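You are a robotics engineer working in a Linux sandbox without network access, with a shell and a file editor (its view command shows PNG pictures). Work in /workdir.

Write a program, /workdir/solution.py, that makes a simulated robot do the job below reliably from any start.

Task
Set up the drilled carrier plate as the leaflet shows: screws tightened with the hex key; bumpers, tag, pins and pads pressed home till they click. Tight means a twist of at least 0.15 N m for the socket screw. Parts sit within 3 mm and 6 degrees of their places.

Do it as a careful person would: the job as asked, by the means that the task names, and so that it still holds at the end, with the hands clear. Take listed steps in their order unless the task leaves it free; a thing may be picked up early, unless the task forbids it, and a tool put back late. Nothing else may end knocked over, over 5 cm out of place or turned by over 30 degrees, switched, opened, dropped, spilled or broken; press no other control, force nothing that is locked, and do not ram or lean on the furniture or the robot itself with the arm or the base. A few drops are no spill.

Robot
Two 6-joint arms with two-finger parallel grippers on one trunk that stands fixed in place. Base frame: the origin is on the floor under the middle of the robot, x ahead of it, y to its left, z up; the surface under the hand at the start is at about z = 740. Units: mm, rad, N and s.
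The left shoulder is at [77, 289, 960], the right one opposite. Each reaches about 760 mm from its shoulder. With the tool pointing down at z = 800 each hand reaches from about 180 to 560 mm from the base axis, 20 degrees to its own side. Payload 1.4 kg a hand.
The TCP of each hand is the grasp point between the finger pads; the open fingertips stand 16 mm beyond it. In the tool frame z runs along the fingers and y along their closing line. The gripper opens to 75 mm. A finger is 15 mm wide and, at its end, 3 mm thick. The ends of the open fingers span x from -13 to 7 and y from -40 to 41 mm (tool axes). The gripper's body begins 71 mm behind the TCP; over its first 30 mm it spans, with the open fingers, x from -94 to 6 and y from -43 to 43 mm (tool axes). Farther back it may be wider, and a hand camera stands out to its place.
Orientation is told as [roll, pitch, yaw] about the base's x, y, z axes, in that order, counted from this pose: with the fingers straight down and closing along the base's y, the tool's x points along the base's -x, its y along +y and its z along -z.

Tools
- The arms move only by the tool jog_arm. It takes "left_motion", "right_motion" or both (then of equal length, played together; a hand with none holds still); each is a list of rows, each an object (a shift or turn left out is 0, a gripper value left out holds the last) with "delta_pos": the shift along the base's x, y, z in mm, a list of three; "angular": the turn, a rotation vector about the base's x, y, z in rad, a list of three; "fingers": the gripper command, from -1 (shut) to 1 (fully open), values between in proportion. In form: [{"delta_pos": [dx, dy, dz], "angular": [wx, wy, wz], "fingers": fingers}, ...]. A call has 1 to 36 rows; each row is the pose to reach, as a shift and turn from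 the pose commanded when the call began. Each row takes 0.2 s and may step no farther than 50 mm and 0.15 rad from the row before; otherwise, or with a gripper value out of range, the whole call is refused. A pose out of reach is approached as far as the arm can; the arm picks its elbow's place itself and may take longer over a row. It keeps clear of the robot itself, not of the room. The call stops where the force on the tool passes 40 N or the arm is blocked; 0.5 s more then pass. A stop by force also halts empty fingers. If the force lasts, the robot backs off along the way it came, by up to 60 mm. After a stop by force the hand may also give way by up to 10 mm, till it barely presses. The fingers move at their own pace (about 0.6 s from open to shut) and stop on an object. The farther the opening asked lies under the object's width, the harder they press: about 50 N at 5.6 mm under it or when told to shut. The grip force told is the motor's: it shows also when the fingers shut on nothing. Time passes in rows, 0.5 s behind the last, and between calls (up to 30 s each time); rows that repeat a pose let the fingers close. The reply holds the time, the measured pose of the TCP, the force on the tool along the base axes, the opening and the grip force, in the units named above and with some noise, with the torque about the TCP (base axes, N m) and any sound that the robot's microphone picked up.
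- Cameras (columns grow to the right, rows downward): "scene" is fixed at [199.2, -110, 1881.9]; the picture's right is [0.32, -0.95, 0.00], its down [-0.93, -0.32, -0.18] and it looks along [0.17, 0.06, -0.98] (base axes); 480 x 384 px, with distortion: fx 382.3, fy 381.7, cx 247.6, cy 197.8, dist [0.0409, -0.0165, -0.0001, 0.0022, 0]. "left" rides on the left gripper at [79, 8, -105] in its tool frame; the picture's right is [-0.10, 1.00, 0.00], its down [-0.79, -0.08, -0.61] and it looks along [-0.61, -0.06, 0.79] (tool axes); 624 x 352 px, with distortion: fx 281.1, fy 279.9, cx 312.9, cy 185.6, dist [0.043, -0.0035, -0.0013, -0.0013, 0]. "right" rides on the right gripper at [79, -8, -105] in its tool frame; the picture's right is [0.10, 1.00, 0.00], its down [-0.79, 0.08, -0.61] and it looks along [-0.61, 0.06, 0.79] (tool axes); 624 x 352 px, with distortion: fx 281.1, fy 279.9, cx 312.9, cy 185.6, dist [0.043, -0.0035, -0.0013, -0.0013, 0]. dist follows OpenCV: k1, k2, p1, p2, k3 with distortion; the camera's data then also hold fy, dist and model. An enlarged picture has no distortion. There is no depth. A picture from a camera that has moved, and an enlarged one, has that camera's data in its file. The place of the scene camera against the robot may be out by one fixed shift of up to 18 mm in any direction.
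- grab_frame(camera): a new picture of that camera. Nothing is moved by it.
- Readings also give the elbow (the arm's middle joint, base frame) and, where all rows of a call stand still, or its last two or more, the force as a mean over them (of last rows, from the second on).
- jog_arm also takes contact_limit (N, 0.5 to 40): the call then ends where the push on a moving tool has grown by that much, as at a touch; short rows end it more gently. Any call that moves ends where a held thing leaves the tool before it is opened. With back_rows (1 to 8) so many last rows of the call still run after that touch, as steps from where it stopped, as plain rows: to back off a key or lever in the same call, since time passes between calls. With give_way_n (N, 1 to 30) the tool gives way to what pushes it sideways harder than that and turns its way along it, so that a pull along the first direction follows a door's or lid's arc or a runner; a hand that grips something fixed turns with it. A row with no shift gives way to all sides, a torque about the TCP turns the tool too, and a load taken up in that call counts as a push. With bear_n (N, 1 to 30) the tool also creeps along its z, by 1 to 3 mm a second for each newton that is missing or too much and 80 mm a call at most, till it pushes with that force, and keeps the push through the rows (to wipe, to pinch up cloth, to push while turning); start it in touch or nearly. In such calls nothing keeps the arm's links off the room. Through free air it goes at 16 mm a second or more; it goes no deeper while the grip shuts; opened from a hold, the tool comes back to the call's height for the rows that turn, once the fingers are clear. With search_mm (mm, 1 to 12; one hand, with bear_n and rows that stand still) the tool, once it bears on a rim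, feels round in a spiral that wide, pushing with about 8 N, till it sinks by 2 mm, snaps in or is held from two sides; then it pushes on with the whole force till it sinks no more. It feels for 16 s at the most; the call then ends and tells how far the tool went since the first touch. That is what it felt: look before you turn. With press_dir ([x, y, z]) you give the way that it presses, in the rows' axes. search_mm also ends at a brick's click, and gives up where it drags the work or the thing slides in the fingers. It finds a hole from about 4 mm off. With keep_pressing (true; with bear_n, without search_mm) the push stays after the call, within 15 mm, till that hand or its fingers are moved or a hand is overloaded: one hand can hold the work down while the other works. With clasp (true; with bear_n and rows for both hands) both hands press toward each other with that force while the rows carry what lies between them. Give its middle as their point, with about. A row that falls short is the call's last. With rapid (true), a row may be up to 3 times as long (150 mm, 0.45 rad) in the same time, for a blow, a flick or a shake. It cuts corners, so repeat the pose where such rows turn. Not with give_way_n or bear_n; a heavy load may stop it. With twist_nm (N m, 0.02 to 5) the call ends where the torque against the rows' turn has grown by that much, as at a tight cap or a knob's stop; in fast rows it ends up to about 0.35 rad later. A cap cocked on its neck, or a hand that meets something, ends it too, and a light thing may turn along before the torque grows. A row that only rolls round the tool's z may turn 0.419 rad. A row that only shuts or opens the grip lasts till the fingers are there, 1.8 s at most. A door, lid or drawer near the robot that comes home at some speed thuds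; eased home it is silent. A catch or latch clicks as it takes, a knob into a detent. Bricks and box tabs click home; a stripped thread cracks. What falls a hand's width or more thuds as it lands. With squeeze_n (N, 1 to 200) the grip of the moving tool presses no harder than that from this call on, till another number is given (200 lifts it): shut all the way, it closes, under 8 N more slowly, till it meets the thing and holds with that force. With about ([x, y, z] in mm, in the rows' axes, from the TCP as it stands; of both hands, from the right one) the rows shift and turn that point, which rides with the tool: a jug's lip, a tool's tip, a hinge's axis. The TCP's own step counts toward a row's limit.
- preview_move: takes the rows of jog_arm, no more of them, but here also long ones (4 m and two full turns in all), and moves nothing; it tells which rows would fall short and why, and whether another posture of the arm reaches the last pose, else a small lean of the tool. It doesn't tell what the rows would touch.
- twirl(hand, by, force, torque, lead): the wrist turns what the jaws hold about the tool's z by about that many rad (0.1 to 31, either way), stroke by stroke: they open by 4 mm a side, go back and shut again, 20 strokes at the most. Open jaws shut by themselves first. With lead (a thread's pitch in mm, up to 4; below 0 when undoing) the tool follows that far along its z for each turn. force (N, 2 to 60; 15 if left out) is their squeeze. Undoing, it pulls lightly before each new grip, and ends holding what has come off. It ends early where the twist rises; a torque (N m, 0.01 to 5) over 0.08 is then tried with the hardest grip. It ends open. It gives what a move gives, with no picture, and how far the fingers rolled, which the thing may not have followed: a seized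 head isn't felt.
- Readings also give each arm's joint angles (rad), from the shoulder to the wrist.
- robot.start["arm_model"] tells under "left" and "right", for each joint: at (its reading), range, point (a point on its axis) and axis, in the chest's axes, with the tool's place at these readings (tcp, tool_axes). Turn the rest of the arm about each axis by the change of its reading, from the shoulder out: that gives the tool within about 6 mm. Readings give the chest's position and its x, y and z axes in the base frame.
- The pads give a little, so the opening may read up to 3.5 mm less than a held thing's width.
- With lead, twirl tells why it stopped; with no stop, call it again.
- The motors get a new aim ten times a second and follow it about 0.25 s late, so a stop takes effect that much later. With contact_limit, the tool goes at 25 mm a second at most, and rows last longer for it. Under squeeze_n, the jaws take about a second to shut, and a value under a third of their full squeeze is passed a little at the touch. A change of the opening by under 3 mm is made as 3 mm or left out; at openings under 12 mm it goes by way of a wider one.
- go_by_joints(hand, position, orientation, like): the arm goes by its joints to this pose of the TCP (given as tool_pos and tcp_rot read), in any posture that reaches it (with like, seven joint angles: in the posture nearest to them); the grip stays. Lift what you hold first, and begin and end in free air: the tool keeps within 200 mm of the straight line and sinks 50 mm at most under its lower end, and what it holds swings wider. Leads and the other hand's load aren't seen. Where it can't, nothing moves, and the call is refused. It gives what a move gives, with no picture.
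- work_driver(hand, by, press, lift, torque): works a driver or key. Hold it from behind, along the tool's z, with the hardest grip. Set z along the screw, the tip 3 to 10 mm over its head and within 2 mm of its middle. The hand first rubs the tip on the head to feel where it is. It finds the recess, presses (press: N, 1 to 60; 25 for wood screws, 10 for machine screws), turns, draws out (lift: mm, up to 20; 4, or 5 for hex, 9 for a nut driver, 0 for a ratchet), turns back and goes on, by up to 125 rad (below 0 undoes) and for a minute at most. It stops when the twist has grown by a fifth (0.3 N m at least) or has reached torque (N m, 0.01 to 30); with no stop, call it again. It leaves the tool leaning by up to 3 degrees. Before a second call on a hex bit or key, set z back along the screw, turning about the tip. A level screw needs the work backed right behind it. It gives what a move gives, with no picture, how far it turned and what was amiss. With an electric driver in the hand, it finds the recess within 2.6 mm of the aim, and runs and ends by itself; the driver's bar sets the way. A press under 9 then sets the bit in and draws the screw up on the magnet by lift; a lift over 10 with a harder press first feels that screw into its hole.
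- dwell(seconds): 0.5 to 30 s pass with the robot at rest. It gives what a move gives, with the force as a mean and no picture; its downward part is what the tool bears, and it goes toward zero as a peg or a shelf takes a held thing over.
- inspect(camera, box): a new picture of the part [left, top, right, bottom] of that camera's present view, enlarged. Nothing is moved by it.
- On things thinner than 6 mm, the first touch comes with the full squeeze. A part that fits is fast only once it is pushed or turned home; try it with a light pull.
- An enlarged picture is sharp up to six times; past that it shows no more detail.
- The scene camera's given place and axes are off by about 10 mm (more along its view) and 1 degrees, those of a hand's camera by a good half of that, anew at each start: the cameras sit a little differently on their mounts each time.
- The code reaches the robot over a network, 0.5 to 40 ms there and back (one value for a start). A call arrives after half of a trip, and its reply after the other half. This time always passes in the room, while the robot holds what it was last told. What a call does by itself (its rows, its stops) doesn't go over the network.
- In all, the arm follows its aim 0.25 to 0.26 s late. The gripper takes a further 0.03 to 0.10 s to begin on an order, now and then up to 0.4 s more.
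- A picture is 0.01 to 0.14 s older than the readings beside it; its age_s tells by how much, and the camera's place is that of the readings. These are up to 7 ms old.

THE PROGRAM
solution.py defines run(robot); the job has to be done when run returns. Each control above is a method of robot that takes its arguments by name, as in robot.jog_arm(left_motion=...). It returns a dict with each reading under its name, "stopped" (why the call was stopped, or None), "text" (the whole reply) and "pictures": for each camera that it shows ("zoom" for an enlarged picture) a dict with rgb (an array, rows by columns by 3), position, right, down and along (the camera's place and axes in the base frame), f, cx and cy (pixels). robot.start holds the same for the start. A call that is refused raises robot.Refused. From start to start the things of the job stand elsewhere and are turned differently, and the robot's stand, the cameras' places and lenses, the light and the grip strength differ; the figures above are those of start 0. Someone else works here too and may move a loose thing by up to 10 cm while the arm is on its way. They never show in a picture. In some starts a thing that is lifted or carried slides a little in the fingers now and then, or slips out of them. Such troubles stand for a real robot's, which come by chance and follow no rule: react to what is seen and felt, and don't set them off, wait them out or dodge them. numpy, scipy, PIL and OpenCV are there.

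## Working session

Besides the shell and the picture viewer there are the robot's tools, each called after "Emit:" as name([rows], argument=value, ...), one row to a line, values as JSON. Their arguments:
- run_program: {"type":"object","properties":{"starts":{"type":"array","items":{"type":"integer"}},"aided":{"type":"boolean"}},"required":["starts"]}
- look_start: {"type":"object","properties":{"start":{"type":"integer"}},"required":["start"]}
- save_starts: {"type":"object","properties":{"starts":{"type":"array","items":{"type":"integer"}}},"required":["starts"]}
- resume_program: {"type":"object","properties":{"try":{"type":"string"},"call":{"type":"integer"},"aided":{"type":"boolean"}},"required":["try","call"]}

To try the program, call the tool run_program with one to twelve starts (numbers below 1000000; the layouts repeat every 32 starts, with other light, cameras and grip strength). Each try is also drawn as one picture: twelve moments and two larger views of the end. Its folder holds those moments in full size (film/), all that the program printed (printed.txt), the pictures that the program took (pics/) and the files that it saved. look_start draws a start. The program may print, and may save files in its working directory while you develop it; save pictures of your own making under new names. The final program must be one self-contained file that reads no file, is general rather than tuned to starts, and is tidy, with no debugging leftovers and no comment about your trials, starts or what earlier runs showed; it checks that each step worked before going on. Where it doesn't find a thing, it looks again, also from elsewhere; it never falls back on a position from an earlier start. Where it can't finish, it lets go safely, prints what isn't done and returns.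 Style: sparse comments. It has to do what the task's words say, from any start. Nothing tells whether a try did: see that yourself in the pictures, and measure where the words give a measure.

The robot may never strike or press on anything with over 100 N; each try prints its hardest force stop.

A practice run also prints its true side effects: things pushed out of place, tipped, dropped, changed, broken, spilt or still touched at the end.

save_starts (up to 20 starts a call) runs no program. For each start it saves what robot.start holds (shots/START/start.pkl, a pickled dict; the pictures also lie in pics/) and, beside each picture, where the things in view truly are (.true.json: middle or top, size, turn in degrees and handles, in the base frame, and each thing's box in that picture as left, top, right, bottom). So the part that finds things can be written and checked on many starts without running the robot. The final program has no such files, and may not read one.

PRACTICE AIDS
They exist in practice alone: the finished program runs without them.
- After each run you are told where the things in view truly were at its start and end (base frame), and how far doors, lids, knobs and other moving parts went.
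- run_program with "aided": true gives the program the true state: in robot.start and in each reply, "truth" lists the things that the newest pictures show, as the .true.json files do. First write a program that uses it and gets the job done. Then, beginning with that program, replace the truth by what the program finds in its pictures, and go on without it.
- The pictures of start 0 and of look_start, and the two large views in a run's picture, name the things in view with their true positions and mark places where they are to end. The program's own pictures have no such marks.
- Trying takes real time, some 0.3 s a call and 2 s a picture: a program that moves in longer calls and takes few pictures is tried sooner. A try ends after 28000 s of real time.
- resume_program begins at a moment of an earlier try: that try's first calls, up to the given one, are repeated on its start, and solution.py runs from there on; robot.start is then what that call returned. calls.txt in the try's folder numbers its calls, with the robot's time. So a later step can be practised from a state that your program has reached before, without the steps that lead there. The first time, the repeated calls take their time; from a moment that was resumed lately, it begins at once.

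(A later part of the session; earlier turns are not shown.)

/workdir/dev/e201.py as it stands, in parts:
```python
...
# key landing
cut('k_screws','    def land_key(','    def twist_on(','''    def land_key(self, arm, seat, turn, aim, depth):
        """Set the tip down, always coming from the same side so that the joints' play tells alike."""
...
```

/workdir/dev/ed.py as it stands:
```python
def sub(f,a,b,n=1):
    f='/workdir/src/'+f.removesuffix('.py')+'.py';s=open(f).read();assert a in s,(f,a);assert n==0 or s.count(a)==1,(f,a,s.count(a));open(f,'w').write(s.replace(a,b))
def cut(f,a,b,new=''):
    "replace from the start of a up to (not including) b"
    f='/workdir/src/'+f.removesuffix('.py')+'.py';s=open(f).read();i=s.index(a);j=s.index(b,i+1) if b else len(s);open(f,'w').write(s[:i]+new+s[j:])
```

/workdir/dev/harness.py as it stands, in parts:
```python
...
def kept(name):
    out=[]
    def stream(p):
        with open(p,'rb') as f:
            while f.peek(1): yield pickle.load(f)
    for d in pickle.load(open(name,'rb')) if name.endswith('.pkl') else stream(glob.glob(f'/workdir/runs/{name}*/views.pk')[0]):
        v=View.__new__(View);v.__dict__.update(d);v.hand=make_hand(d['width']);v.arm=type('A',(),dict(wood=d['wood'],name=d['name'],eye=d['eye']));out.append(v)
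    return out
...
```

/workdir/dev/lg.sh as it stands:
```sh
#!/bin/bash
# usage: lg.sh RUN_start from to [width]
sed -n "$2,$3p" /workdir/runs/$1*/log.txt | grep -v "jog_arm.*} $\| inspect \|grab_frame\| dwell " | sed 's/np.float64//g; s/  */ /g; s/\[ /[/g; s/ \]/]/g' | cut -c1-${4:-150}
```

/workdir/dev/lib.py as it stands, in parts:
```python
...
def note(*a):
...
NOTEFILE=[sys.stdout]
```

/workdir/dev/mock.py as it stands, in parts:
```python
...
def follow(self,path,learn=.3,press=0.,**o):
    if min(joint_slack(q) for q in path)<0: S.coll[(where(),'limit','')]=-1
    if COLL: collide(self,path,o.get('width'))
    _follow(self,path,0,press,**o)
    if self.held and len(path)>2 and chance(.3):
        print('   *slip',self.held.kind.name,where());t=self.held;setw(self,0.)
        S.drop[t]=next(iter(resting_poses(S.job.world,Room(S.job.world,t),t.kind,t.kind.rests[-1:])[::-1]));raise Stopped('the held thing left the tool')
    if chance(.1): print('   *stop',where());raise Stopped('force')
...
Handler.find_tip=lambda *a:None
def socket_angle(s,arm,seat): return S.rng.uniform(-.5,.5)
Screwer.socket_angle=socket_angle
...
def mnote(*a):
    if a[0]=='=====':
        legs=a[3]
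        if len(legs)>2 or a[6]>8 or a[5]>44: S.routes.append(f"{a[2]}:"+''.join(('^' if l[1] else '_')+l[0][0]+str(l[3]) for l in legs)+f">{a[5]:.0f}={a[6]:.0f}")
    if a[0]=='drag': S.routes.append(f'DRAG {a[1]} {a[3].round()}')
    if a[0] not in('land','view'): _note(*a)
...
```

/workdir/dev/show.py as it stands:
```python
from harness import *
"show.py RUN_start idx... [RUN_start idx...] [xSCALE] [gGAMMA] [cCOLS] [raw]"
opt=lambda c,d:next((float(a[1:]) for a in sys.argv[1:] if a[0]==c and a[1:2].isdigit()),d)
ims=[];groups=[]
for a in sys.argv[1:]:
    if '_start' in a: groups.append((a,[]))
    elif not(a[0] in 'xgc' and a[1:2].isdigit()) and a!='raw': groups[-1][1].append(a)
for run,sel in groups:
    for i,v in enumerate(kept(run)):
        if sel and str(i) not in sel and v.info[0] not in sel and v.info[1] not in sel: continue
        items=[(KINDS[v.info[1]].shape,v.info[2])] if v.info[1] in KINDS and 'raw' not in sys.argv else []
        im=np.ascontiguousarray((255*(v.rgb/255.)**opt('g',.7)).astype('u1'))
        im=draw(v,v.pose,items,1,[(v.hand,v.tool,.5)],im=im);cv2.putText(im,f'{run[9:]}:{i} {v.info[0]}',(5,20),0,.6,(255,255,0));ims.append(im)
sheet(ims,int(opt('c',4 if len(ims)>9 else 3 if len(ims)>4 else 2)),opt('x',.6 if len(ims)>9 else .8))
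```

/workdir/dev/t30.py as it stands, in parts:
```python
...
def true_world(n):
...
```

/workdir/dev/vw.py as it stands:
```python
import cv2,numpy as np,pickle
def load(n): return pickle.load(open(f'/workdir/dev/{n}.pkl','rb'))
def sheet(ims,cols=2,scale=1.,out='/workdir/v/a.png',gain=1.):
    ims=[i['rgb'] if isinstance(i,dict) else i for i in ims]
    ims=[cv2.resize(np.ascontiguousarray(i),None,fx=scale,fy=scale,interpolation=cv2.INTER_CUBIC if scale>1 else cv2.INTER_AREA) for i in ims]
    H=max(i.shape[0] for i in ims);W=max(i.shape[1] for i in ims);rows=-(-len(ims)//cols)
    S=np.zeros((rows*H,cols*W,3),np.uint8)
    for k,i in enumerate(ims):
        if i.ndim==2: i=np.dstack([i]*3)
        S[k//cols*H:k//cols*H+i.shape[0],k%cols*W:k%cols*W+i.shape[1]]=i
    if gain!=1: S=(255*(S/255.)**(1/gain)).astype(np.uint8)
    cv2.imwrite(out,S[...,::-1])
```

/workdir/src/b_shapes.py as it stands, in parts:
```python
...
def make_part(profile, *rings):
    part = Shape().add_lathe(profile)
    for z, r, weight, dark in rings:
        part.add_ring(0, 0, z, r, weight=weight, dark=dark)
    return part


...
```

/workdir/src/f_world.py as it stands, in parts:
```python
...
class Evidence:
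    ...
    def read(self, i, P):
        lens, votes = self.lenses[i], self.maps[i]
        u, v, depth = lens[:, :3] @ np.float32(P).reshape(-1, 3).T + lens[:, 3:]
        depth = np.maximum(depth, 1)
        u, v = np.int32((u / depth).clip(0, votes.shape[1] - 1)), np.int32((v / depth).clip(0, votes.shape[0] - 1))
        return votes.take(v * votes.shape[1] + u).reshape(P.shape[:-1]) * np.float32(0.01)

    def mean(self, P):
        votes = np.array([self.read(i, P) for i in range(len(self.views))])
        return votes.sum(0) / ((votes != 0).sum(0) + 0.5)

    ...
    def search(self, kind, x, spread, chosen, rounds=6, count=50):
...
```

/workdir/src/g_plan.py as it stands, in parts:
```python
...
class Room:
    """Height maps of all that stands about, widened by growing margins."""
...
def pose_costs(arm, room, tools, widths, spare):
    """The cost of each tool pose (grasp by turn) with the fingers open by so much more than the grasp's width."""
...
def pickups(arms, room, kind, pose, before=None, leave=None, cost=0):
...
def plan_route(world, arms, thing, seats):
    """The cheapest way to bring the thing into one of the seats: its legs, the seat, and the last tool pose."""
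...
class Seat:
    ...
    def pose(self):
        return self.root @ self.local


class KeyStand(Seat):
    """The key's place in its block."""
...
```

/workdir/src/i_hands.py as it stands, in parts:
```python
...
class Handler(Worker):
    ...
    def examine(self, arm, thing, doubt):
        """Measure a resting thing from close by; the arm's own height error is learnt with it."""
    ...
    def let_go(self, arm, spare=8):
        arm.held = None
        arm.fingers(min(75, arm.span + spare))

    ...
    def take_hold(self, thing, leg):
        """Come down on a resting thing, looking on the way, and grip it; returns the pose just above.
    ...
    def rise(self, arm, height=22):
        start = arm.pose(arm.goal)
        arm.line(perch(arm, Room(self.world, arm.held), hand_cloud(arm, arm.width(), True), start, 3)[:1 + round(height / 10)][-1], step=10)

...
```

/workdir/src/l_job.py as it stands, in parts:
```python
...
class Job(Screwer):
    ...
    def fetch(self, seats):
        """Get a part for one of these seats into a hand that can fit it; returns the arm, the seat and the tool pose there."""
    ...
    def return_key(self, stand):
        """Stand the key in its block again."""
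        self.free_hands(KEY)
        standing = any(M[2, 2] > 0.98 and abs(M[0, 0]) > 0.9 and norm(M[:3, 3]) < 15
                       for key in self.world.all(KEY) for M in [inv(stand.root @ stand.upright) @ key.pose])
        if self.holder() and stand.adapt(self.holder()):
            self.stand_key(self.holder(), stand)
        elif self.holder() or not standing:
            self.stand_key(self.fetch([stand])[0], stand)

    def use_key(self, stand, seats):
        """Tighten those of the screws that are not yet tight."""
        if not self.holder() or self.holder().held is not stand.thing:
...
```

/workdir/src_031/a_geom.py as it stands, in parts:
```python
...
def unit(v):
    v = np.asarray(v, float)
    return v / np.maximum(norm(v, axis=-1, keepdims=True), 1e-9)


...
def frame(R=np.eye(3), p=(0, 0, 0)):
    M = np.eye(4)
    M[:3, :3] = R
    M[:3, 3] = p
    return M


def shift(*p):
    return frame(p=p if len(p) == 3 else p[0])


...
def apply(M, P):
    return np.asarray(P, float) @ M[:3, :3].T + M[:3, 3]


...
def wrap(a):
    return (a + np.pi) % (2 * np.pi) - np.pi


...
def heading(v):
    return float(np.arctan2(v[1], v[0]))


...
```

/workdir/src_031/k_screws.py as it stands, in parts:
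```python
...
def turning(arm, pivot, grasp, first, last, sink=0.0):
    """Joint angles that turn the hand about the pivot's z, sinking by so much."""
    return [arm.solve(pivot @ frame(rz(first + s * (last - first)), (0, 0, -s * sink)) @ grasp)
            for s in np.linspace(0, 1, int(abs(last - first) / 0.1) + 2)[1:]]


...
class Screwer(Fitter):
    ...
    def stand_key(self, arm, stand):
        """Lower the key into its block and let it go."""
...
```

```bash
cd /workdir/dev; export OMP_NUM_THREADS=1 OPENBLAS_NUM_THREADS=1; cat > t132.py <<'E'
import lib
from lib import *
from t30 import true_world
NOTEFILE[0]=open('/dev/null','w')
for n in map(int,sys.argv[1:]):
    W,arms=true_world(n);W.ghosts=[];W.failed_grasps=[]
    k=W.all(KEY)[0];k.pose=k.pose@shift(0,0,TABLE+BLOCK.height-KEY.stub-k.pose[2,3])
    st=KeyStand(W,k);room=Room(W,k);k0=k.pose
    out=''
    for w in (72,16,6):
        ok=[any(l.width==w for l in pickups(arms,room,KEY,k0@frame(rz(a)))) for a in np.radians(np.arange(0,180,15))]
        out+=f' {w}:'+''.join('#' if o else '.' for o in ok)
    k.pose=k0@frame(rz(np.pi/2));t0=time.time();r=plan_route(W,arms,k,[st])
    print(n,k0[:2,3].round(),out,r and (round(r[0]),[(l.arm.name[0],l.width) for l in r[1]]),f'{time.time()-t0:.0f}s',flush=True)
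E
(timeout 400 python t132.py $(seq 0 15) > /tmp/m1.txt 2>&1 &) ; timeout 400 python t132.py $(seq 16 31) > /tmp/m2.txt 2>&1; sleep 10; cat /tmp/m1.txt /tmp/m2.txt
```

```text
0 [556. 261.]  72:############ 16:############ 6:.....####... (2, [('l', 72)]) 0s
1 [662. 255.]  72:####...##### 16:.#########.. 6:.......#.... None 1s
2 [658. 339.]  72:######...### 16:...######### 6:.........#.. None 0s
3 [680. 299.]  72:#####...#### 16:..#########. 6:............ (16, [('l', 16), ('r', 6), ('l', 72)]) 1s
4 [569. 334.]  72:######.##### 16:.########### 6:.....#.#.... (15, [('l', 16), ('r', 6), ('l', 72)]) 1s
5 [683. 401.]  72:####....#### 16:..#########. 6:............ (17, [('l', 16), ('r', 6), ('l', 72)]) 1s
6 [553. 394.]  72:############ 16:############ 6:......#####. (1, [('l', 72)]) 0s
7 [693. 438.]  72:#####....### 16:...########. 6:............ (18, [('l', 16), ('r', 6), ('l', 72)]) 1s
8 [677. 447.]  72:#######....# 16:#....####### 6:............ (15, [('l', 72)]) 1s
9 [504. 303.]  72:############ 16:############ 6:....####.... (1, [('l', 16)]) 0s
10 [550. 374.]  72:############ 16:############ 6:.....####... (1, [('l', 72)]) 0s
11 [699. 322.]  72:####.....### 16:...#######.. 6:............ None 0s
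12 [594. 302.]  72:#######.#### 16:#.########## 6:.....##.#... (15, [('l', 16), ('r', 6), ('l', 72)]) 1s
13 [622. 326.]  72:######..#### 16:..########## 6:.....#..#... (15, [('l', 16), ('r', 6), ('l', 72)]) 1s
14 [652. 348.]  72:#######...## 16:#...######## 6:......#..... (10, [('l', 72)]) 1s
15 [644. 407.]  72:########...# 16:##...####### 6:............ (5, [('l', 72)]) 1s
16 [673. 390.]  72:#######....# 16:#....####### 6:............ (16, [('l', 72)]) 1s
17 [637. 294.]  72:#####..##### 16:.##########. 6:............ (15, [('l', 16), ('r', 6), ('l', 72)]) 1s
18 [542. 470.]  72:#######.#### 16:#.########## 6:.......#.... (2, [('l', 72)]) 0s
19 [566. 341.]  72:#######.#### 16:#.########## 6:.....##.##.. (1, [('l', 72)]) 0s
20 [561. 379.]  72:############ 16:############ 6:.....####... (2, [('l', 16)]) 0s
21 [650. 334.]  72:######...### 16:...######### 6:.........#.. (16, [('l', 16), ('r', 6), ('l', 72)]) 1s
22 [675. 348.]  72:######....## 16:....######## 6:............ (17, [('l', 16), ('r', 6), ('l', 72)]) 1s
23 [621. 232.]  72:####...##### 16:.##########. 6:...#...#.... (15, [('l', 16), ('r', 6), ('l', 72)]) 1s
24 [690. 387.]  72:#######...## 16:#...######## 6:............ (15, [('l', 72)]) 1s
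25 [539. 371.]  72:############ 16:############ 6:......#####. (1, [('l', 72)]) 0s
26 [631. 366.]  72:######..#### 16:..########## 6:........#... None 1s
27 [518. 426.]  72:############ 16:############ 6:.....#####.. (1, [('l', 72)]) 0s
28 [562. 261.]  72:############ 16:############ 6:...####..... (2, [('l', 16)]) 0s
29 [512. 348.]  72:############ 16:############ 6:....###..... (1, [('l', 16)]) 0s
30 [573. 272.]  72:############ 16:############ 6:...####..... (2, [('l', 16)]) 0s
31 [638. 343.]  72:#####...#### 16:..#########. 6:........#... (15, [('l', 16), ('r', 6), ('l', 72)]) 1s
```

```bash
cd /workdir/dev; export OMP_NUM_THREADS=1 OPENBLAS_NUM_THREADS=1; cat > e301.py <<'E'
from ed import *
sub('k_screws',"    def socket_angle(",'''    def turn_back(self, key, stand):
        """Turn a key that has spun in its block as far back as the arm can."""
        room, options, spun = Room(self.world, key), [], heading((inv(stand.root @ stand.upright) @ key.pose)[:3, 0])
        if abs(np.cos(spun)) > 0.9:
            return
        for leg, goal in itertools.product(pickups(self.arms, room, KEY, key.pose), (wrap(-spun), wrap(np.pi - spun))):
            turns = np.linspace(0, goal, 16)
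            tools = np.array([key.pose @ frame(rz(turn)) @ leg.grasp for turn in turns])
            good = np.isfinite(pose_costs(leg.arm, room, tools[None], np.array([leg.width]), 9)[0])
            turn = turns[max(0, np.argmin(np.r_[good, False]) - 1)]
            options.append((abs(goal - turn) + 0.1 * leg.cost + 0.5 * (leg.width != 16) + 9 * (abs(turn) < 0.3), leg, turn))
        _, leg, turn = min(options, key=lambda option: option[0])
        note('turn back', np.degrees([spun, turn]), leg.width)
        self.take_hold(key, leg)
        leg.arm.follow(turning(leg.arm, key.pose, leg.grasp, 0, turn), learn=0, turn=0.1)
        key.pose = key.pose @ frame(rz(turn))
        self.let_go(leg.arm)
        self.rise(leg.arm, 30)
        self.examine(leg.arm, key, 4.0)

    def socket_angle(''')
sub('l_job',"""        standing = any(M[2, 2] > 0.98 and abs(M[0, 0]) > 0.9 and norm(M[:3, 3]) < 15
                       for key in self.world.all(KEY) for M in [inv(stand.root @ stand.upright) @ key.pose])
""","""        standing = [key for key in self.world.all(KEY) if key.pose[2, 2] > 0.98 and norm(apply(inv(stand.pose), key.pose[:3, 3])) < 15]
""")
sub('l_job',"""            self.stand_key(self.fetch([stand])[0], stand)
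""","""            self.stand_key(self.fetch([stand])[0], stand)
        else:
            self.turn_back(standing[0], stand)
""")
E
python e301.py; sed -i "s/if a\[0\]=='drag':/if a[0]=='turn back': S.routes.append(f'TURN {a[1].round()} {a[2]}')\n    if a[0]=='drag':/" mock.py
(SPIN=90 timeout 280 python mock.py -c 22 11 1 7 > /tmp/m1.txt 2>&1 &) ; SPIN=70 timeout 280 python mock.py -c 2 26 5 9 > /tmp/m2.txt 2>&1; sleep 15; cat /tmp/m1.txt; echo; cat /tmp/m2.txt
```

```text
--- 22 [502.  55.]
   key at 180.0 [np.True_, np.True_]
The plate is set up.
    sim 666s calls 281 pics 106 cpu 24s screw:_l23>60=9 TURN [90. 84.] 16
--- 11 [551.  47.]
the hex key is out of reach
   key at -180.0 [np.True_, np.True_]
The plate is set up.
    sim 781s calls 342 pics 128 cpu 34s end guide:_r48>0=102 screw:_l7^r81>30=8 screw:_l7^r89>50=13 TURN [90. 42.] 16 TURN [132.  45.] 72
    COLL ('stroke<run_down<tighten_screws<run', 'screw', 'hand') -0.7
--- 1 [508. -43.]
   key at 0.0 [np.True_, np.True_]
The plate is set up.
    sim 653s calls 274 pics 99 cpu 45s TURN [ 90. -72.] 16
--- 7 [505. 139.]

--- 2 [503.  45.]
   key at -180.0 [np.True_, np.True_]
The plate is set up.
    sim 653s calls 281 pics 106 cpu 29s TURN [ 70. 103.] 16
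--- 26 [491.  59.]
   key at 180.0 [np.True_, np.True_]
The plate is set up.
    sim 667s calls 277 pics 104 cpu 32s DRAG end guide [-72. -72.   0.] screw:_l38>45=6 TURN [70. 88.] 16
    COLL ('drag<draw_near<fetch<fit_one<run', 'end guide', 'hand') -8.0
    COLL ('take_hold<pick<follow_route<fetch<fit_one<run', 'bench', 'hand') -1.5
--- 5 [544. 103.]
   key at -0.0 [np.True_, np.True_]
The plate is set up.
    sim 713s calls 307 pics 117 cpu 32s screw:_l38>45=6 screw:_l37^r54^l80>0=13 TURN [ 70. -42.] 16
    COLL ('stroke<run_down<tighten_screws<run', 'screw', 'hand') -1.4
--- 9 [404.  50.]
   key at 0.0 [np.True_, np.True_]
The plate is set up.
    sim 611s calls 259 pics 98 cpu 38s screw:_l38>45=6 TURN [ 70. -70.] 16
```

```bash
cd /workdir/dev; python - <<'E'
from ed import *
sub('k_screws',"abs(goal - turn) + 0.1 * leg.cost","abs(goal - turn) + 0.6 * abs(goal) + 0.1 * leg.cost")
E
python - <<'E'
import re,glob
for f in sorted(glob.glob('/workdir/runs/03[01]_*/log.txt')):
    L=open(f).read().replace('np.float64','').split('\n');on=False;o=''
    for l in L:
        if l.startswith('====='):
            on=' screw [' in l and 'rough' not in l
            if on:
                m=re.search(r'===== (\w+) screw (.*) lean ([\d.]+)',l);o+=f"\n  {m[1]} {re.sub(r'[ ()]|False,|eft|ight','',m[2]).replace(chr(39),'')} L{float(m[3]):.0f}:"
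        elif on:
            if l.startswith('touch'): o+=' t'
            if l.startswith('trouble'): o+=' !'+l[8:40]
            if l.startswith('pressed'): o+=' OK'
            if l.startswith('run down'): on=False
    print(f.split('/')[3],o)
E
```

```text
030_start129 
  left [l,13,52] L30: t OK
  right [r,13,38] L45: t OK OK
030_start131 
  left [l,13,38] L45: t OK OK
  right [r,13,52] L30: t OK
030_start133 
  right [l,13,38] L45: t t t t OK
  left [l,13,37,r,True,7.8,54,l,True,13,80] L0: t OK
030_start135 
  right [l,7.8,7,r,True,13,51] L15:
  right [r,True,13,81] L30:
  right [] L24: t OK
  left [l,7.8,17,r,True,13,82] L60: !the screw has turned in the fing
  left [l,True,7.8,44,r,True,13,53] L60: !the screw has turned in the fing
  left [l,True,7.8,44,r,True,13,53] L60: !the screw has turned in the fing
  left [l,True,7.8,59,r,True,13,53] L60: t OK !the screw is not where it was
  left [l,13,28] L55: !the screw is not where it was
030_start137 
  right [l,7.8,7,r,True,13,51] L15: !stopped in row 6 (left hand): th
  right [l,7.8,30,r,True,13,83] L0: t OK
  left [l,13,38] L45: t OK
030_start138 
  right [l,7.8,7,r,True,13,39] L0:
  right [r,True,13,39] L0: t OK
  left [r,7.8,7,l,True,13,65] L0: t OK
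030_start139 
  right [l,7.8,7,r,True,13,81] L30: t OK
  left [l,7.8,7,r,True,13,89] L50: t OK
030_start143 
  right [l,7.8,7,r,True,13,75] L15: t OK
  left [l,7.8,22,r,True,13,42] L50: t OK
030_start144 
  right [l,13,38] L45: t t t t t t OK
  left [l,7.8,7,r,True,13,89] L50: t OK
030_start148 
  right [l,7.8,9,r,True,13,51] L15: t OK
  left [l,13,17,r,True,7.8,45,l,True,13,80] L0: t OK
030_start152 
  left [l,13,28] L55: t t t t t t t t !the screw does not go in at left
  right [l,13,38] L45: t OK
  left [l,13,38] L45: t OK
030_start154 
  right [l,7.8,22,r,True,13,51] L15: t OK
  left [l,13,38] L45: t OK
031_start160 
  right [l,7.8,8,r,True,13,39] L0: t OK
  left [r,7.8,25,l,True,13,55] L0: t OK
031_start162 
  left [l,13,38] L45: t OK
  right [l,7.8,7,r,True,13,39] L0: t OK
031_start166 
  right [r,13,38] L45: t OK
  left [l,7.8,17,r,True,13,56] L38: t OK
031_start168 
  right [l,13,38] L45: !the screw is not where it was
  right [l,13,38] L45: t OK
  left [l,13,7,r,True,7.8,45,l,True,13,80] L0: t OK
031_start172 
  left [l,13,33] L50: t t t t t t t t !the screw does not go in at left
  right [r,13,38] L45: t OK OK
  left [l,7.8,23,r,True,13,48] L30: t OK
031_start173 
  left [l,13,38] L45: t OK
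  right [l,7.8,17,r,True,13,39] L0: t OK
031_start177 
  right [r,13,38] L45: t OK OK
  left [l,7.8,37,r,True,13,46] L38: !the screw has turned in the fing
  left [l,True,7.8,59,r,True,13,61] L45: t OK
031_start178 
  left [l,13,8,r,True,7.8,45,l,True,13,80] L0: t OK
  right [l,13,38] L45: t OK
031_start179 
  right [l,13,38] L45: t OK
  left [l,7.8,8,r,True,13,62] L45: t OK
031_start182 
  left [l,13,23] L60:
  left [] L60: t t t t t t t t !the screw does not go in at left
  right [r,13,38] L45: t OK OK
  left [l,7.8,22,r,True,13,43] L45: t t OK
031_start183 
  right [l,7.8,8,r,True,13,27] L15: t OK
  left [l,7.8,8,r,True,13,56] L38: t OK
031_start185 
  right [l,7.8,7,r,True,13,39] L0: t OK
  left [l,7.8,7,r,True,13,77] L38: t OK
```

```bash
cd /workdir/dev; n=$(grep -n "===== left screw" ../runs/031_start172/log.txt | head -1 | cut -d: -f1); bash lg.sh 031_start172 $n $((n+95)) 130 | grep -v "^plate\|^settled\|^hover"; n=$(grep -n "===== left screw" ../runs/031_start182/log.txt | head -1 | cut -d: -f1); bash lg.sh 031_start182 $n $((n+75)) 130 | grep -v "^plate\|^settled\|^hover"
```

```text
===== left screw [('left', False, 13, 33)] lean 50.0 6.91 t 266.3
[v20 examine]
examine screw 0.66 0.8 110 [2.97 0.79 -1.05] [46.08 33.34]
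[v21 examine]
examine screw 0.65 0.86 108 [0.16 0.25 -0.1] [46.05 33.38]
miss [0.45 0.36 -1.73 0. -0.05 -0.08]
closed 11.5 13 56.0 [-0.66 -0.6 1.57 0.07 0.04 0.09]
held screw 0.63 80 [-0.3 -0.09 -0.41 0.11 -0.6 -0.11]
[v22 held]
slid 0.57 65 0.57 64
held screw 0.57 65 [-0.08 -0.07 0.27 -0.02 0.61 0.04]
[v23 held]
[v24 wide]
bearings [0.14 -0.43 0.22 -0.29 0.22 -0.18]
slid 0.54 57 0.63 56
held screw 0.63 56 [-1.76 -0.15 2.71 0.01 -3.04 0.02]
[v25 held]
[v26 wide]
touch [1.37 -0.27 17.03]
push 2 [1.45 -0.76 16.95] [-0.28 0.14] F [-0.1 0.5 2.1] 11.5
push 4 [1.26 -1.22 17.33] [-0.14 -0.1] F [-0.1 0.1 3.9] 11.5
push 7 [0.81 -2.32 16.91] [-0.03 0.11] F [0.2 -0.2 7.1] 11.5
held screw 0.64 50 [-0.01 -0.01 0.08 0.02 -0.11 -0.01]
[v27 held]
[v28 wide]
seen 1.11 0.01 17.25
push 0 [0.28 0.12 17.99] [-0.03 -0.06] F [-0.6 0.5 -0.1] 11.5
held screw 0.62 61 [-0.15 0. 0.01 -0.03 -0.39 0.03]
[v29 held]
[v30 wide]
touch [4.54 -1.22 17.11]
push 2 [3.92 -2.15 17.17] [-0.73 0.61] F [1. -0.1 2.3] 11.5
push 4 [3.43 -3.62 17.26] [-0.85 0.62] F [2.3 -0.6 3.1] 11.5
push 7 [2.99 -3.44 16.82] [-0.67 0.45] F [2.2 -0.7 5.5] 11.5
held screw 0.59 55 [0.08 -0.07 0.01 0.02 0.13 0.]
[v31 held]
[v32 wide]
seen 3.58 -0.55 17.34
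push 0 [0.79 0.44 18.02] [-0.11 0.07] F [0.6 -0.2 -0.4] 11.5
held screw 0.64 63 [-0.07 0.07 0.06 -0.03 -0.27 0.01]
[v33 held]
[v34 wide]
===== left screw [('left', False, 13, 23)] lean 60.0 8.56 t 306.0
[v20 examine]
examine screw 0.5 0.86 89 [1.15 2.22 -0.93] [56.77 3.31]
[v21 examine]
examine screw 0.5 0.85 103 [0.64 -0.65 0.07] [56.77 3.09]
miss [0.4 0.1 -0.45 -0.03 0.15 0.23]
closed 11.8 13 56.7 [0.94 -1.04 -1.06 0.52 0.14 0.03]
slid 0.52 66 0.67 74
held screw 0.67 74 [-5.3 -0.75 6.95 0.6 0.07 -0.5]
[v22 held]
===== left screw [] lean 60.21 6.26 t 325.1
held screw 0.62 66 [0.09 0.06 0.35 -0.03 -1.04 0.01]
[v23 held]
[v24 wide]
bearings [-0.69 -0.64 -0.01 -0.15 0.15 -0.12]
held screw 0.64 67 [0.11 -0.01 0.28 0.02 -0.4 -0.04]
[v25 held]
[v26 wide]
touch [3.15 -2.24 19.13]
push 2 [3.58 -2.82 19.35] [-0.58 0.26] F [0.4 -0.3 1.5] 11.8
push 4 [3.1 -2.7 19.63] [-0.45 0.25] F [1. -0.3 3.6] 11.8
push 7 [3.2 -2.37 19.49] [-0.17 0.31] F [0.4 0. 6.6] 11.8
held screw 0.62 56 [-0. 0.02 0.33 0.01 -0.43 -0.02]
[v27 held]
[v28 wide]
seen 2.96 -1.83 18.8
push 0 [0.09 0.38 18.32] [-0. 0.1] F [0. 0.4 0.] 11.8
held screw 0.59 58 [-0.01 -0.03 0.17 0.01 -0.3 0.]
[v29 held]
[v30 wide]
touch [2.3 -1.77 18.85]
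push 2 [2.35 -1.99 19.06] [-0.71 0.35] F [0.5 -1.3 1.6] 11.8
push 4 [1.7 -1.68 19.25] [-0.25 0.36] F [0.8 -0.9 3.1] 11.8
```

```bash
cd /workdir/dev; export OMP_NUM_THREADS=1 OPENBLAS_NUM_THREADS=1; python show.py 031_start172 21 22 23 25 27 31 031_start182 21 22 23 25 27 29 x0.55 c4 g0.5
```

```text
(no output)
```

View /workdir/v/a.png

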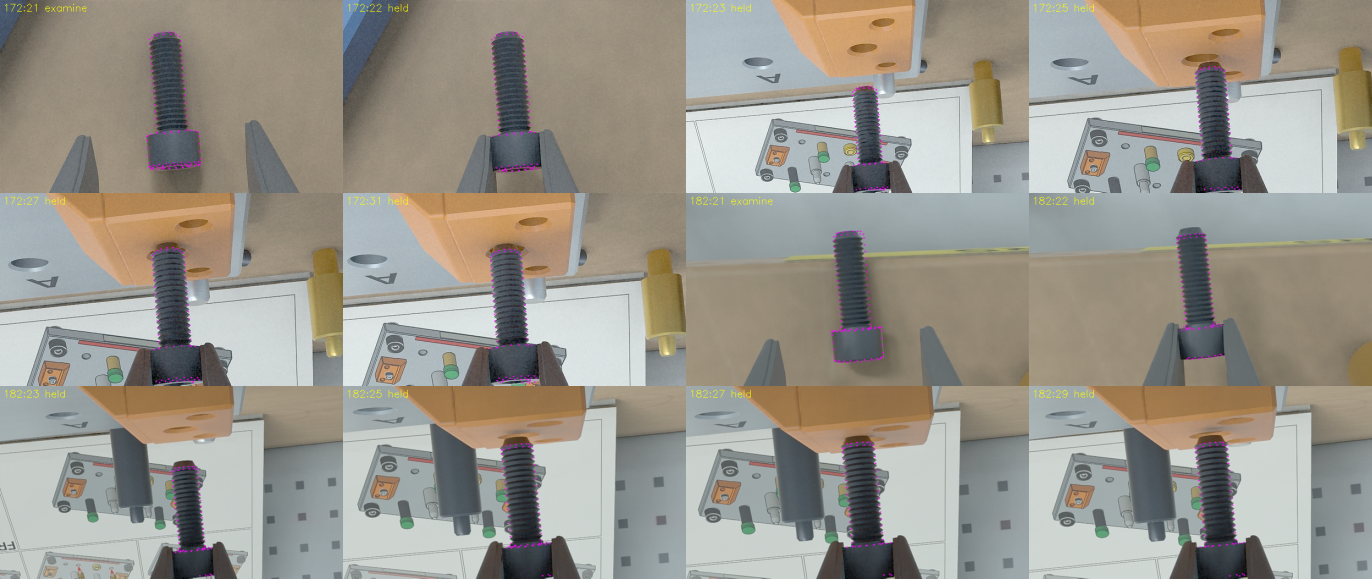

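```bash
cd /workdir/dev; export OMP_NUM_THREADS=1 OPENBLAS_NUM_THREADS=1; grep -n "def make_part" -A14 ../src/b_shapes.py; sed -n 74,104p ../src/b_shapes.py; cat > t133.py <<'E'
from harness import *
NOTEFILE[0]=open('/dev/null','w')
V=[]
for d in sorted(glob.glob('/workdir/runs/03[01]_start*')):
    run=os.path.basename(d);K=kept(run)
    for i,v in enumerate(K):
        if v.info[0]=='examine' and v.info[1]=='screw' and abs(v.info[2][2,2])<.3 and i+1<len(K) and K[i+1].info[0]=='held': V.append((run[9:],i,v))
print(len(V))
def shp(r,tip,tz): return make_part([(tip, 0), (r, tz), (r, 25), (6.5, 25), (6.5, 32.6), (6.1, 33)], (33, 3.8, 0.5, 0))
for r,tip,tz in [(3.9,3.2,.8),(3.75,3.2,.8),(3.6,3.2,.8),(3.45,3.1,.8),(3.75,3.0,1.5),(3.6,3.0,1.2)]:
    S=shp(r,tip,tz);R=[]
    for run,i,v in V:
        M=v.info[2];mid=apply(M,(0,0,20));ray=unit(mid-v.pose[:3,3])
        f=fit(S,M,[(v,v.pose)],[4,4,4,.006,.006,.03],shift(mid),own_hand,colour='black')
        R.append((f.score,(apply(f.pose,(0,0,20))-mid)@ray))
    R=np.array(R);print(r,tip,tz,'score',R[:,0].mean().round(3),'depth',np.percentile(R[:,1],(10,25,50,75,90)).round(1))
E
python t133.py
```

```text
214:def make_part(profile, *rings):
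215-    part = Shape().add_lathe(profile)
216-    for z, r, weight, dark in rings:
217-        part.add_ring(0, 0, z, r, weight=weight, dark=dark)
218-    return part
219-
220-
221-def make_post(h):
222-    return make_part([(5, 0), (5.9, 1), (5.9, 14.5), (10, 14.5), (10, h - 9), (9, h - 8), (4, h - 8), (3.9, h)])
223-
224-
225-def make_pin(stub, body, nose):
226-    return make_part([(stub - 1, 0), (stub, 1.2), (stub, 14.5), (body, 14.5), (body, 54), (body - 1, 55), (nose, 55),
227-                      (nose, 80), (0.47 * nose, 90)])
228-
    def add_lathe(self, profile, x=0.0, y=0.0):
        """A turned solid; the profile runs as (radius, z) from bottom to top."""
        pts = np.array([(0, profile[0][1]), *profile, (0, profile[-1][1])], float)
        faces = unit(np.diff(pts, axis=0)[:, ::-1] * (1, -1))
        for i in range(1, len(pts) - 1):
            (r0, z0), (r1, z1) = pts[i], pts[i + 1]
            inner = faces[i - 1, 0] * faces[i, 1] < faces[i - 1, 1] * faces[i, 0]
            self.add_ring(x, y, z0, r0, faces[i - 1], faces[i], 0.4 if inner else 1.0)
            if z1 - z0 > 2.5:
                self.walls.append((x, y, r0, z0, r1, z1))
                self.add_solid(np.vstack([np.c_[circle(x, y, r, 12), np.full(12, z)] for r, z in pts[i:i + 2]]))
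        return self

    def add_shape(self, other, M):
        """Join an upright shape at pose M to this one."""
        rows = other.rows.copy()
        rows[:, :12] = (rows[:, :12].reshape(-1, 3) @ M[:3, :3].T).reshape(-1, 12) + np.r_[M[:3, 3], np.zeros(9)]
        self.rows, self.sunk = np.vstack([self.rows, rows]), max(self.sunk, other.sunk)
        self.walls += [(*apply(M, (x, y, 0))[:2], r0, z0 + M[2, 3], r1, z1 + M[2, 3]) for x, y, r0, z0, r1, z1 in other.walls]
        for hull in other.hulls:
            self.add_solid(apply(M, hull))
        return self

    def edges(self, eye):
        """Edge samples that face the eye: point, direction, outward direction if on the outline, weight, dark side."""
        P, along, f1, f2 = (self.rows[:, i:i + 3] for i in (0, 3, 6, 9))
        ray = unit(eye - P)
        a, b = (f1 * ray).sum(1) > 0.04, (f2 * ray).sum(1) > 0.04
        crease = a & b & (abs(f1 - f2).sum(1) > 0.01)
        out = [np.c_[P, along, (f1 + f2) * (a ^ b)[:, None], self.rows[:, 12] * np.where(crease, 0.45, 1), self.rows[:, 13]][a | b]]
        for core, r in self.cores:
52
3.9 3.2 0.8 score 0.597 depth [-0.7 -0.4 -0.1  0.3  0.5]
3.75 3.2 0.8 score 0.576 depth [-1.3 -0.7 -0.4  0.2  0.5]
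3.6 3.2 0.8 score 0.554 depth [-1.1 -0.6 -0.3  0.2  0.6]
3.45 3.1 0.8 score 0.542 depth [-1.3 -0.8 -0.5  0.   0.4]
3.75 3.0 1.5 score 0.588 depth [-1.5 -1.1 -0.6 -0.2  0.3]
3.6 3.0 1.2 score 0.559 depth [-1.2 -1.  -0.5  0.2  0.4]
```

```bash
cd /workdir/runs; python - <<'E'
import re,glob,numpy as np
for f in sorted(glob.glob('03[01]_*/log.txt')):
    L=open(f).read().replace('np.float64','').split('\n')
    for i,l in enumerate(L):
        if l.startswith('slid') and L[i+1].startswith('held'):
            a=[float(x) for x in l.split()[1:]];m=re.match(r'held (\D+) ([\d.]+) (\d+) \[(.*)\]',L[i+1]);d=np.array(m[4].split(),float)
            if abs(float(m[2])-a[2])<.005 and a[2]>a[0]+.04:
                ray=np.array([-79,113])/138;al=d[[0,2]]@ray;lat=d[[0,2]]@[ray[1],-ray[0]]
                nxt=next((x for x in L[i+2:] if x.startswith(('held','=====','pressed','trouble'))),'')
                print(f[9:12],i,m[1],a[0],'->',a[2],f'ray {al:.1f} lat {lat:.1f} turn {d[4]:.0f}','|',re.sub(' +',' ',nxt)[:70])
E
```

```text
129 824 hex key 0.17 -> 0.58 ray -4.0 lat -1.8 turn -0 | held hex key 0.63 96 [ 0.56 0.04 -3.29 0.21 -0.14 -0.1 ]
129 840 hex key 0.17 -> 0.63 ray -3.0 lat -1.4 turn -0 | held hex key 0.62 96 [ 0.46 0.16 -3.11 0.13 -0.14 -0.08]
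129 856 hex key 0.17 -> 0.62 ray -2.8 lat -1.4 turn -0 | held hex key 0.67 96 [-0.15 0. -1.6 0.15 -0.01 -0.14]
129 930 hex key 0.11 -> 0.6 ray -3.0 lat -1.5 turn -0 | held hex key 0.62 96 [ 0.53 0.05 -3.38 0.02 -0.16 -0.16]
129 946 hex key 0.1 -> 0.62 ray -3.1 lat -1.5 turn -0 | held hex key 0.64 96 [-0.87 0. -1.67 0.04 -0.01 -0.05]
129 977 hex key 0.1 -> 0.6 ray -3.9 lat -1.7 turn -0 | held hex key 0.66 96 [-0.07 0.01 -0.76 0.06 -0. -0.08]
129 1107 hex key 0.18 -> 0.59 ray -7.0 lat -3.0 turn -0 | held hex key 0.68 96 [-1.39 -0.24 8.82 0.01 -0.16 0.11]
129 1123 hex key 0.06 -> 0.68 ray 8.0 lat 3.9 turn -0 | held hex key 0.68 96 [ 1.06 0.17 -6.92 -0.06 -0.13 -0.09]
129 1139 hex key 0.25 -> 0.68 ray -6.3 lat -3.1 turn -0 | held hex key 0.71 96 [ 0.74 0.19 -5.41 -0.02 -0.11 -0.1 ]
129 1155 hex key 0.23 -> 0.71 ray -4.9 lat -2.5 turn -0 | held hex key 0.7 96 [ 0.62 0.09 -4.59 -0.02 -0.11 -0.06]
129 1171 hex key 0.23 -> 0.7 ray -4.1 lat -2.1 turn -0 | held hex key 0.73 96 [-0.51 0. -1.2 0.04 -0. -0.03]
129 1202 hex key 0.11 -> 0.7 ray 8.0 lat 4.8 turn -0 | trouble the hex key does not find the hole in its block
129 1224 hex key 0.21 -> 0.7 ray -5.5 lat -2.9 turn -0 | held hex key 0.66 96 [ 0.04 0.02 -0.08 0.07 -0. -0.08]
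129 1255 hex key 0.16 -> 0.72 ray -5.3 lat -2.7 turn -0 | held hex key 0.68 96 [-0.91 -0.16 8.57 -0.03 -0.09 0.06]
129 1271 hex key 0.05 -> 0.68 ray 7.5 lat 4.2 turn -0 | held hex key 0.63 96 [ 0.68 0.01 -5. 0.08 -0.06 -0.05]
129 1287 hex key 0.18 -> 0.63 ray -4.5 lat -2.3 turn -0 | held hex key 0.65 96 [ 0.76 0.11 -5.21 0.1 -0.08 -0.2 ]
129 1303 hex key 0.17 -> 0.65 ray -4.7 lat -2.4 turn -0 | held hex key 0.73 96 [-0.37 0.02 -0.68 0.05 -0. -0.07]
129 1753 bumper 0.16 -> 0.8 ray -1.7 lat -0.5 turn -13 | trouble a straight move leaves the reach of the arm
129 1769 bumper 0.27 -> 0.61 ray -0.2 lat 1.4 turn -25 | trouble a straight move leaves the reach of the arm
131 198 end guide 0.22 -> 0.65 ray 2.4 lat 5.0 turn -4 | held end guide 0.61 233 [-0.37 0.42 -0.12 -0.02 -0.42 -0.22]
131 953 hex key 0.02 -> 0.86 ray 4.6 lat 3.4 turn 0 | held hex key 0.88 86 [-0.13 0. -0.28 -0.08 -0. 0.07]
131 1029 hex key 0.1 -> 0.85 ray 2.3 lat 3.4 turn 0 | trouble the hex key does not find the hole in its block
131 1051 hex key 0.11 -> 0.73 ray -2.9 lat 7.5 turn 0 | held hex key 0.73 86 [ 0. -0. -0. -0. 0. -0.01]
133 256 screw 0.54 -> 0.62 ray 2.7 lat -0.2 turn 7 | held screw 0.6 41 [ 0.02 0. -0.04 0. 0.12 0. ]
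133 950 hex key 0.06 -> 0.7 ray -0.6 lat 4.5 turn -0 | held hex key 0.72 91 [-0.37 0.15 0.6 0.2 0.01 -0.28]
133 1551 bumper 0.48 -> 0.75 ray -1.4 lat -0.3 turn -8 | held bumper 0.82 87 [-0.04 -0.01 0.18 -0.02 0.75 0.01]
133 1878 gold post 0.15 -> 0.67 ray 11.6 lat 15.9 turn -0 | ===== D gold post [] lean 14.52 0.12 t 1354.9
135 283 screw 0.53 -> 0.7 ray 4.4 lat -0.1 turn -5 | ===== right screw [('right', True, 13, 81)] lean 30.0 6.95 t 319.2
135 403 screw 0.53 -> 0.64 ray 4.3 lat 0.2 turn -6 | trouble the screw has turned in the fingers
135 437 screw 0.54 -> 0.63 ray 0.3 lat -2.0 turn 4 | held screw 0.71 12 [ 0.25 -0.3 -0.21 0.09 0.29 0.09]
135 1970 black post 0.34 -> 0.64 ray 3.3 lat 3.9 turn -0 | held black post 0.61 169 [ 0.01 -0.01 -0.03 -0.02 0.2 0. ]
139 799 hex key 0.49 -> 0.56 ray -1.4 lat 0.2 turn -0 | held hex key 0.51 86 [ 0.07 -0. 0.02 -0.1 -0. 0.19]
139 830 hex key 0.51 -> 0.56 ray -0.4 lat -0.4 turn -0 | held hex key 0.56 95 [ 0.26 0.09 -0.65 -0.12 -0.01 0.29]
139 2869 pad 0.17 -> 0.45 ray -6.1 lat -0.3 turn 6 | ===== A pad [] lean 36.55 1.45 t 2248.9
139 2876 pad 0.48 -> 0.71 ray 7.0 lat 0.0 turn -6 | held pad 0.65 73 [-0.05 -0. 0.05 -0.02 0.19 0.01]
143 222 end guide 0.39 -> 0.71 ray -0.7 lat -1.4 turn -0 | held end guide 0.68 222 [-0.03 -0.01 0.03 0.03 0. 0.01]
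143 943 hex key 0.09 -> 0.69 ray 1.0 lat 5.4 turn -0 | held hex key 0.7 91 [-0.17 -0.09 0.29 0.16 0. -0.18]
143 1585 gold post 0.14 -> 0.64 ray 7.2 lat 9.8 turn -1 | ===== D gold post [] lean 14.34 0.11 t 1296.2
144 290 screw 0.57 -> 0.67 ray 2.5 lat -0.1 turn 7 | held screw 0.67 45 [ 0.05 -0.02 -0.1 0.01 -0.13 0. ]
144 1276 black post 0.55 -> 0.72 ray 2.2 lat 0.6 turn 10 | ===== corner 4 bumper [('right', False, 28, 0)] lean 0.0 0.08 t 1130.3
152 282 screw 0.47 -> 0.6 ray 4.7 lat 0.3 turn -5 | held screw 0.58 56 [-0.36 -0.08 -0.16 0.02 -0.39 0.01]
152 989 hex key 0.35 -> 0.68 ray -0.8 lat -5.2 turn -0 | held hex key 0.4 86 [ 1.04 -0. 0.52 0.21 -0. -0.24]
152 1025 hex key 0.35 -> 0.49 ray 4.0 lat 4.4 turn 0 | ===== the key block hex key [('right', False, 6, 34), ('left', True, 7
152 1051 hex key 0.23 -> 0.44 ray -4.4 lat 11.8 turn -7 | held hex key 0.58 78 [ 1.03 -0.93 -4.49 0.72 2.99 0.41]
160 1013 bumper 0.1 -> 0.7 ray 5.0 lat 4.5 turn 1 | held bumper 0.69 68 [ 0.05 -0.02 -0.05 -0.16 -0.06 -0.04]
168 2108 pad 0.52 -> 0.58 ray -0.1 lat 0.2 turn -4 | trouble the pad has turned in the fingers
172 261 screw 0.54 -> 0.63 ray 3.2 lat 0.1 turn -3 | held screw 0.64 50 [-0.01 -0.01 0.08 0.02 -0.11 -0.01]
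178 307 screw 0.56 -> 0.64 ray -0.1 lat -0.5 turn 0 | held screw 0.55 11 [ 0.04 0.03 0.01 -0.02 -0.72 -0.02]
182 261 screw 0.52 -> 0.67 ray 8.7 lat -0.4 turn 0 | ===== left screw [] lean 60.21 6.26 t 325.1
183 233 end guide 0.5 -> 0.55 ray 0.3 lat 2.6 turn 6 | pressed 12 [-1.31 -0.72 0.8 ]
183 721 hex key 0.47 -> 0.54 ray -3.8 lat -0.1 turn -0 | held hex key 0.53 91 [-1.34 -0.34 1.77 -0.02 0.03 -0.33]
183 729 hex key 0.48 -> 0.53 ray 2.2 lat -0.1 turn 0 | held hex key 0.53 91 [-0.07 0.02 0.08 -0.01 0. -0.03]
183 765 hex key 0.04 -> 0.5 ray 5.0 lat 3.0 turn 0 | held hex key 0.48 105 [-0.55 0.08 -0.05 0.5 0.03 -1.52]
183 781 hex key 0.4 -> 0.48 ray 0.3 lat -0.5 turn 0 | held hex key 0.69 59 [ 0.9 -0.65 -1.85 0.83 -0.05 -1.26]
183 797 hex key 0.53 -> 0.69 ray -2.0 lat -0.3 turn -0 | held hex key 0.5 95 [-0.06 -0.05 -0.25 0.65 -0. -1.61]
183 813 hex key 0.43 -> 0.5 ray -0.2 lat -0.2 turn -0 | held hex key 0.44 105 [-0.26 -0.04 0.22 0.08 0.01 -0.17]
183 942 hex key 0.47 -> 0.65 ray 2.1 lat -0.2 turn -0 | held hex key 0.46 95 [ 0.19 0.04 0.15 0.02 -0. -0.12]
185 169 end guide 0.52 -> 0.6 ray 0.2 lat 1.9 turn 5 | held end guide 0.64 162 [-0.22 0. 0.22 -0. 0.7 -0.01]
```

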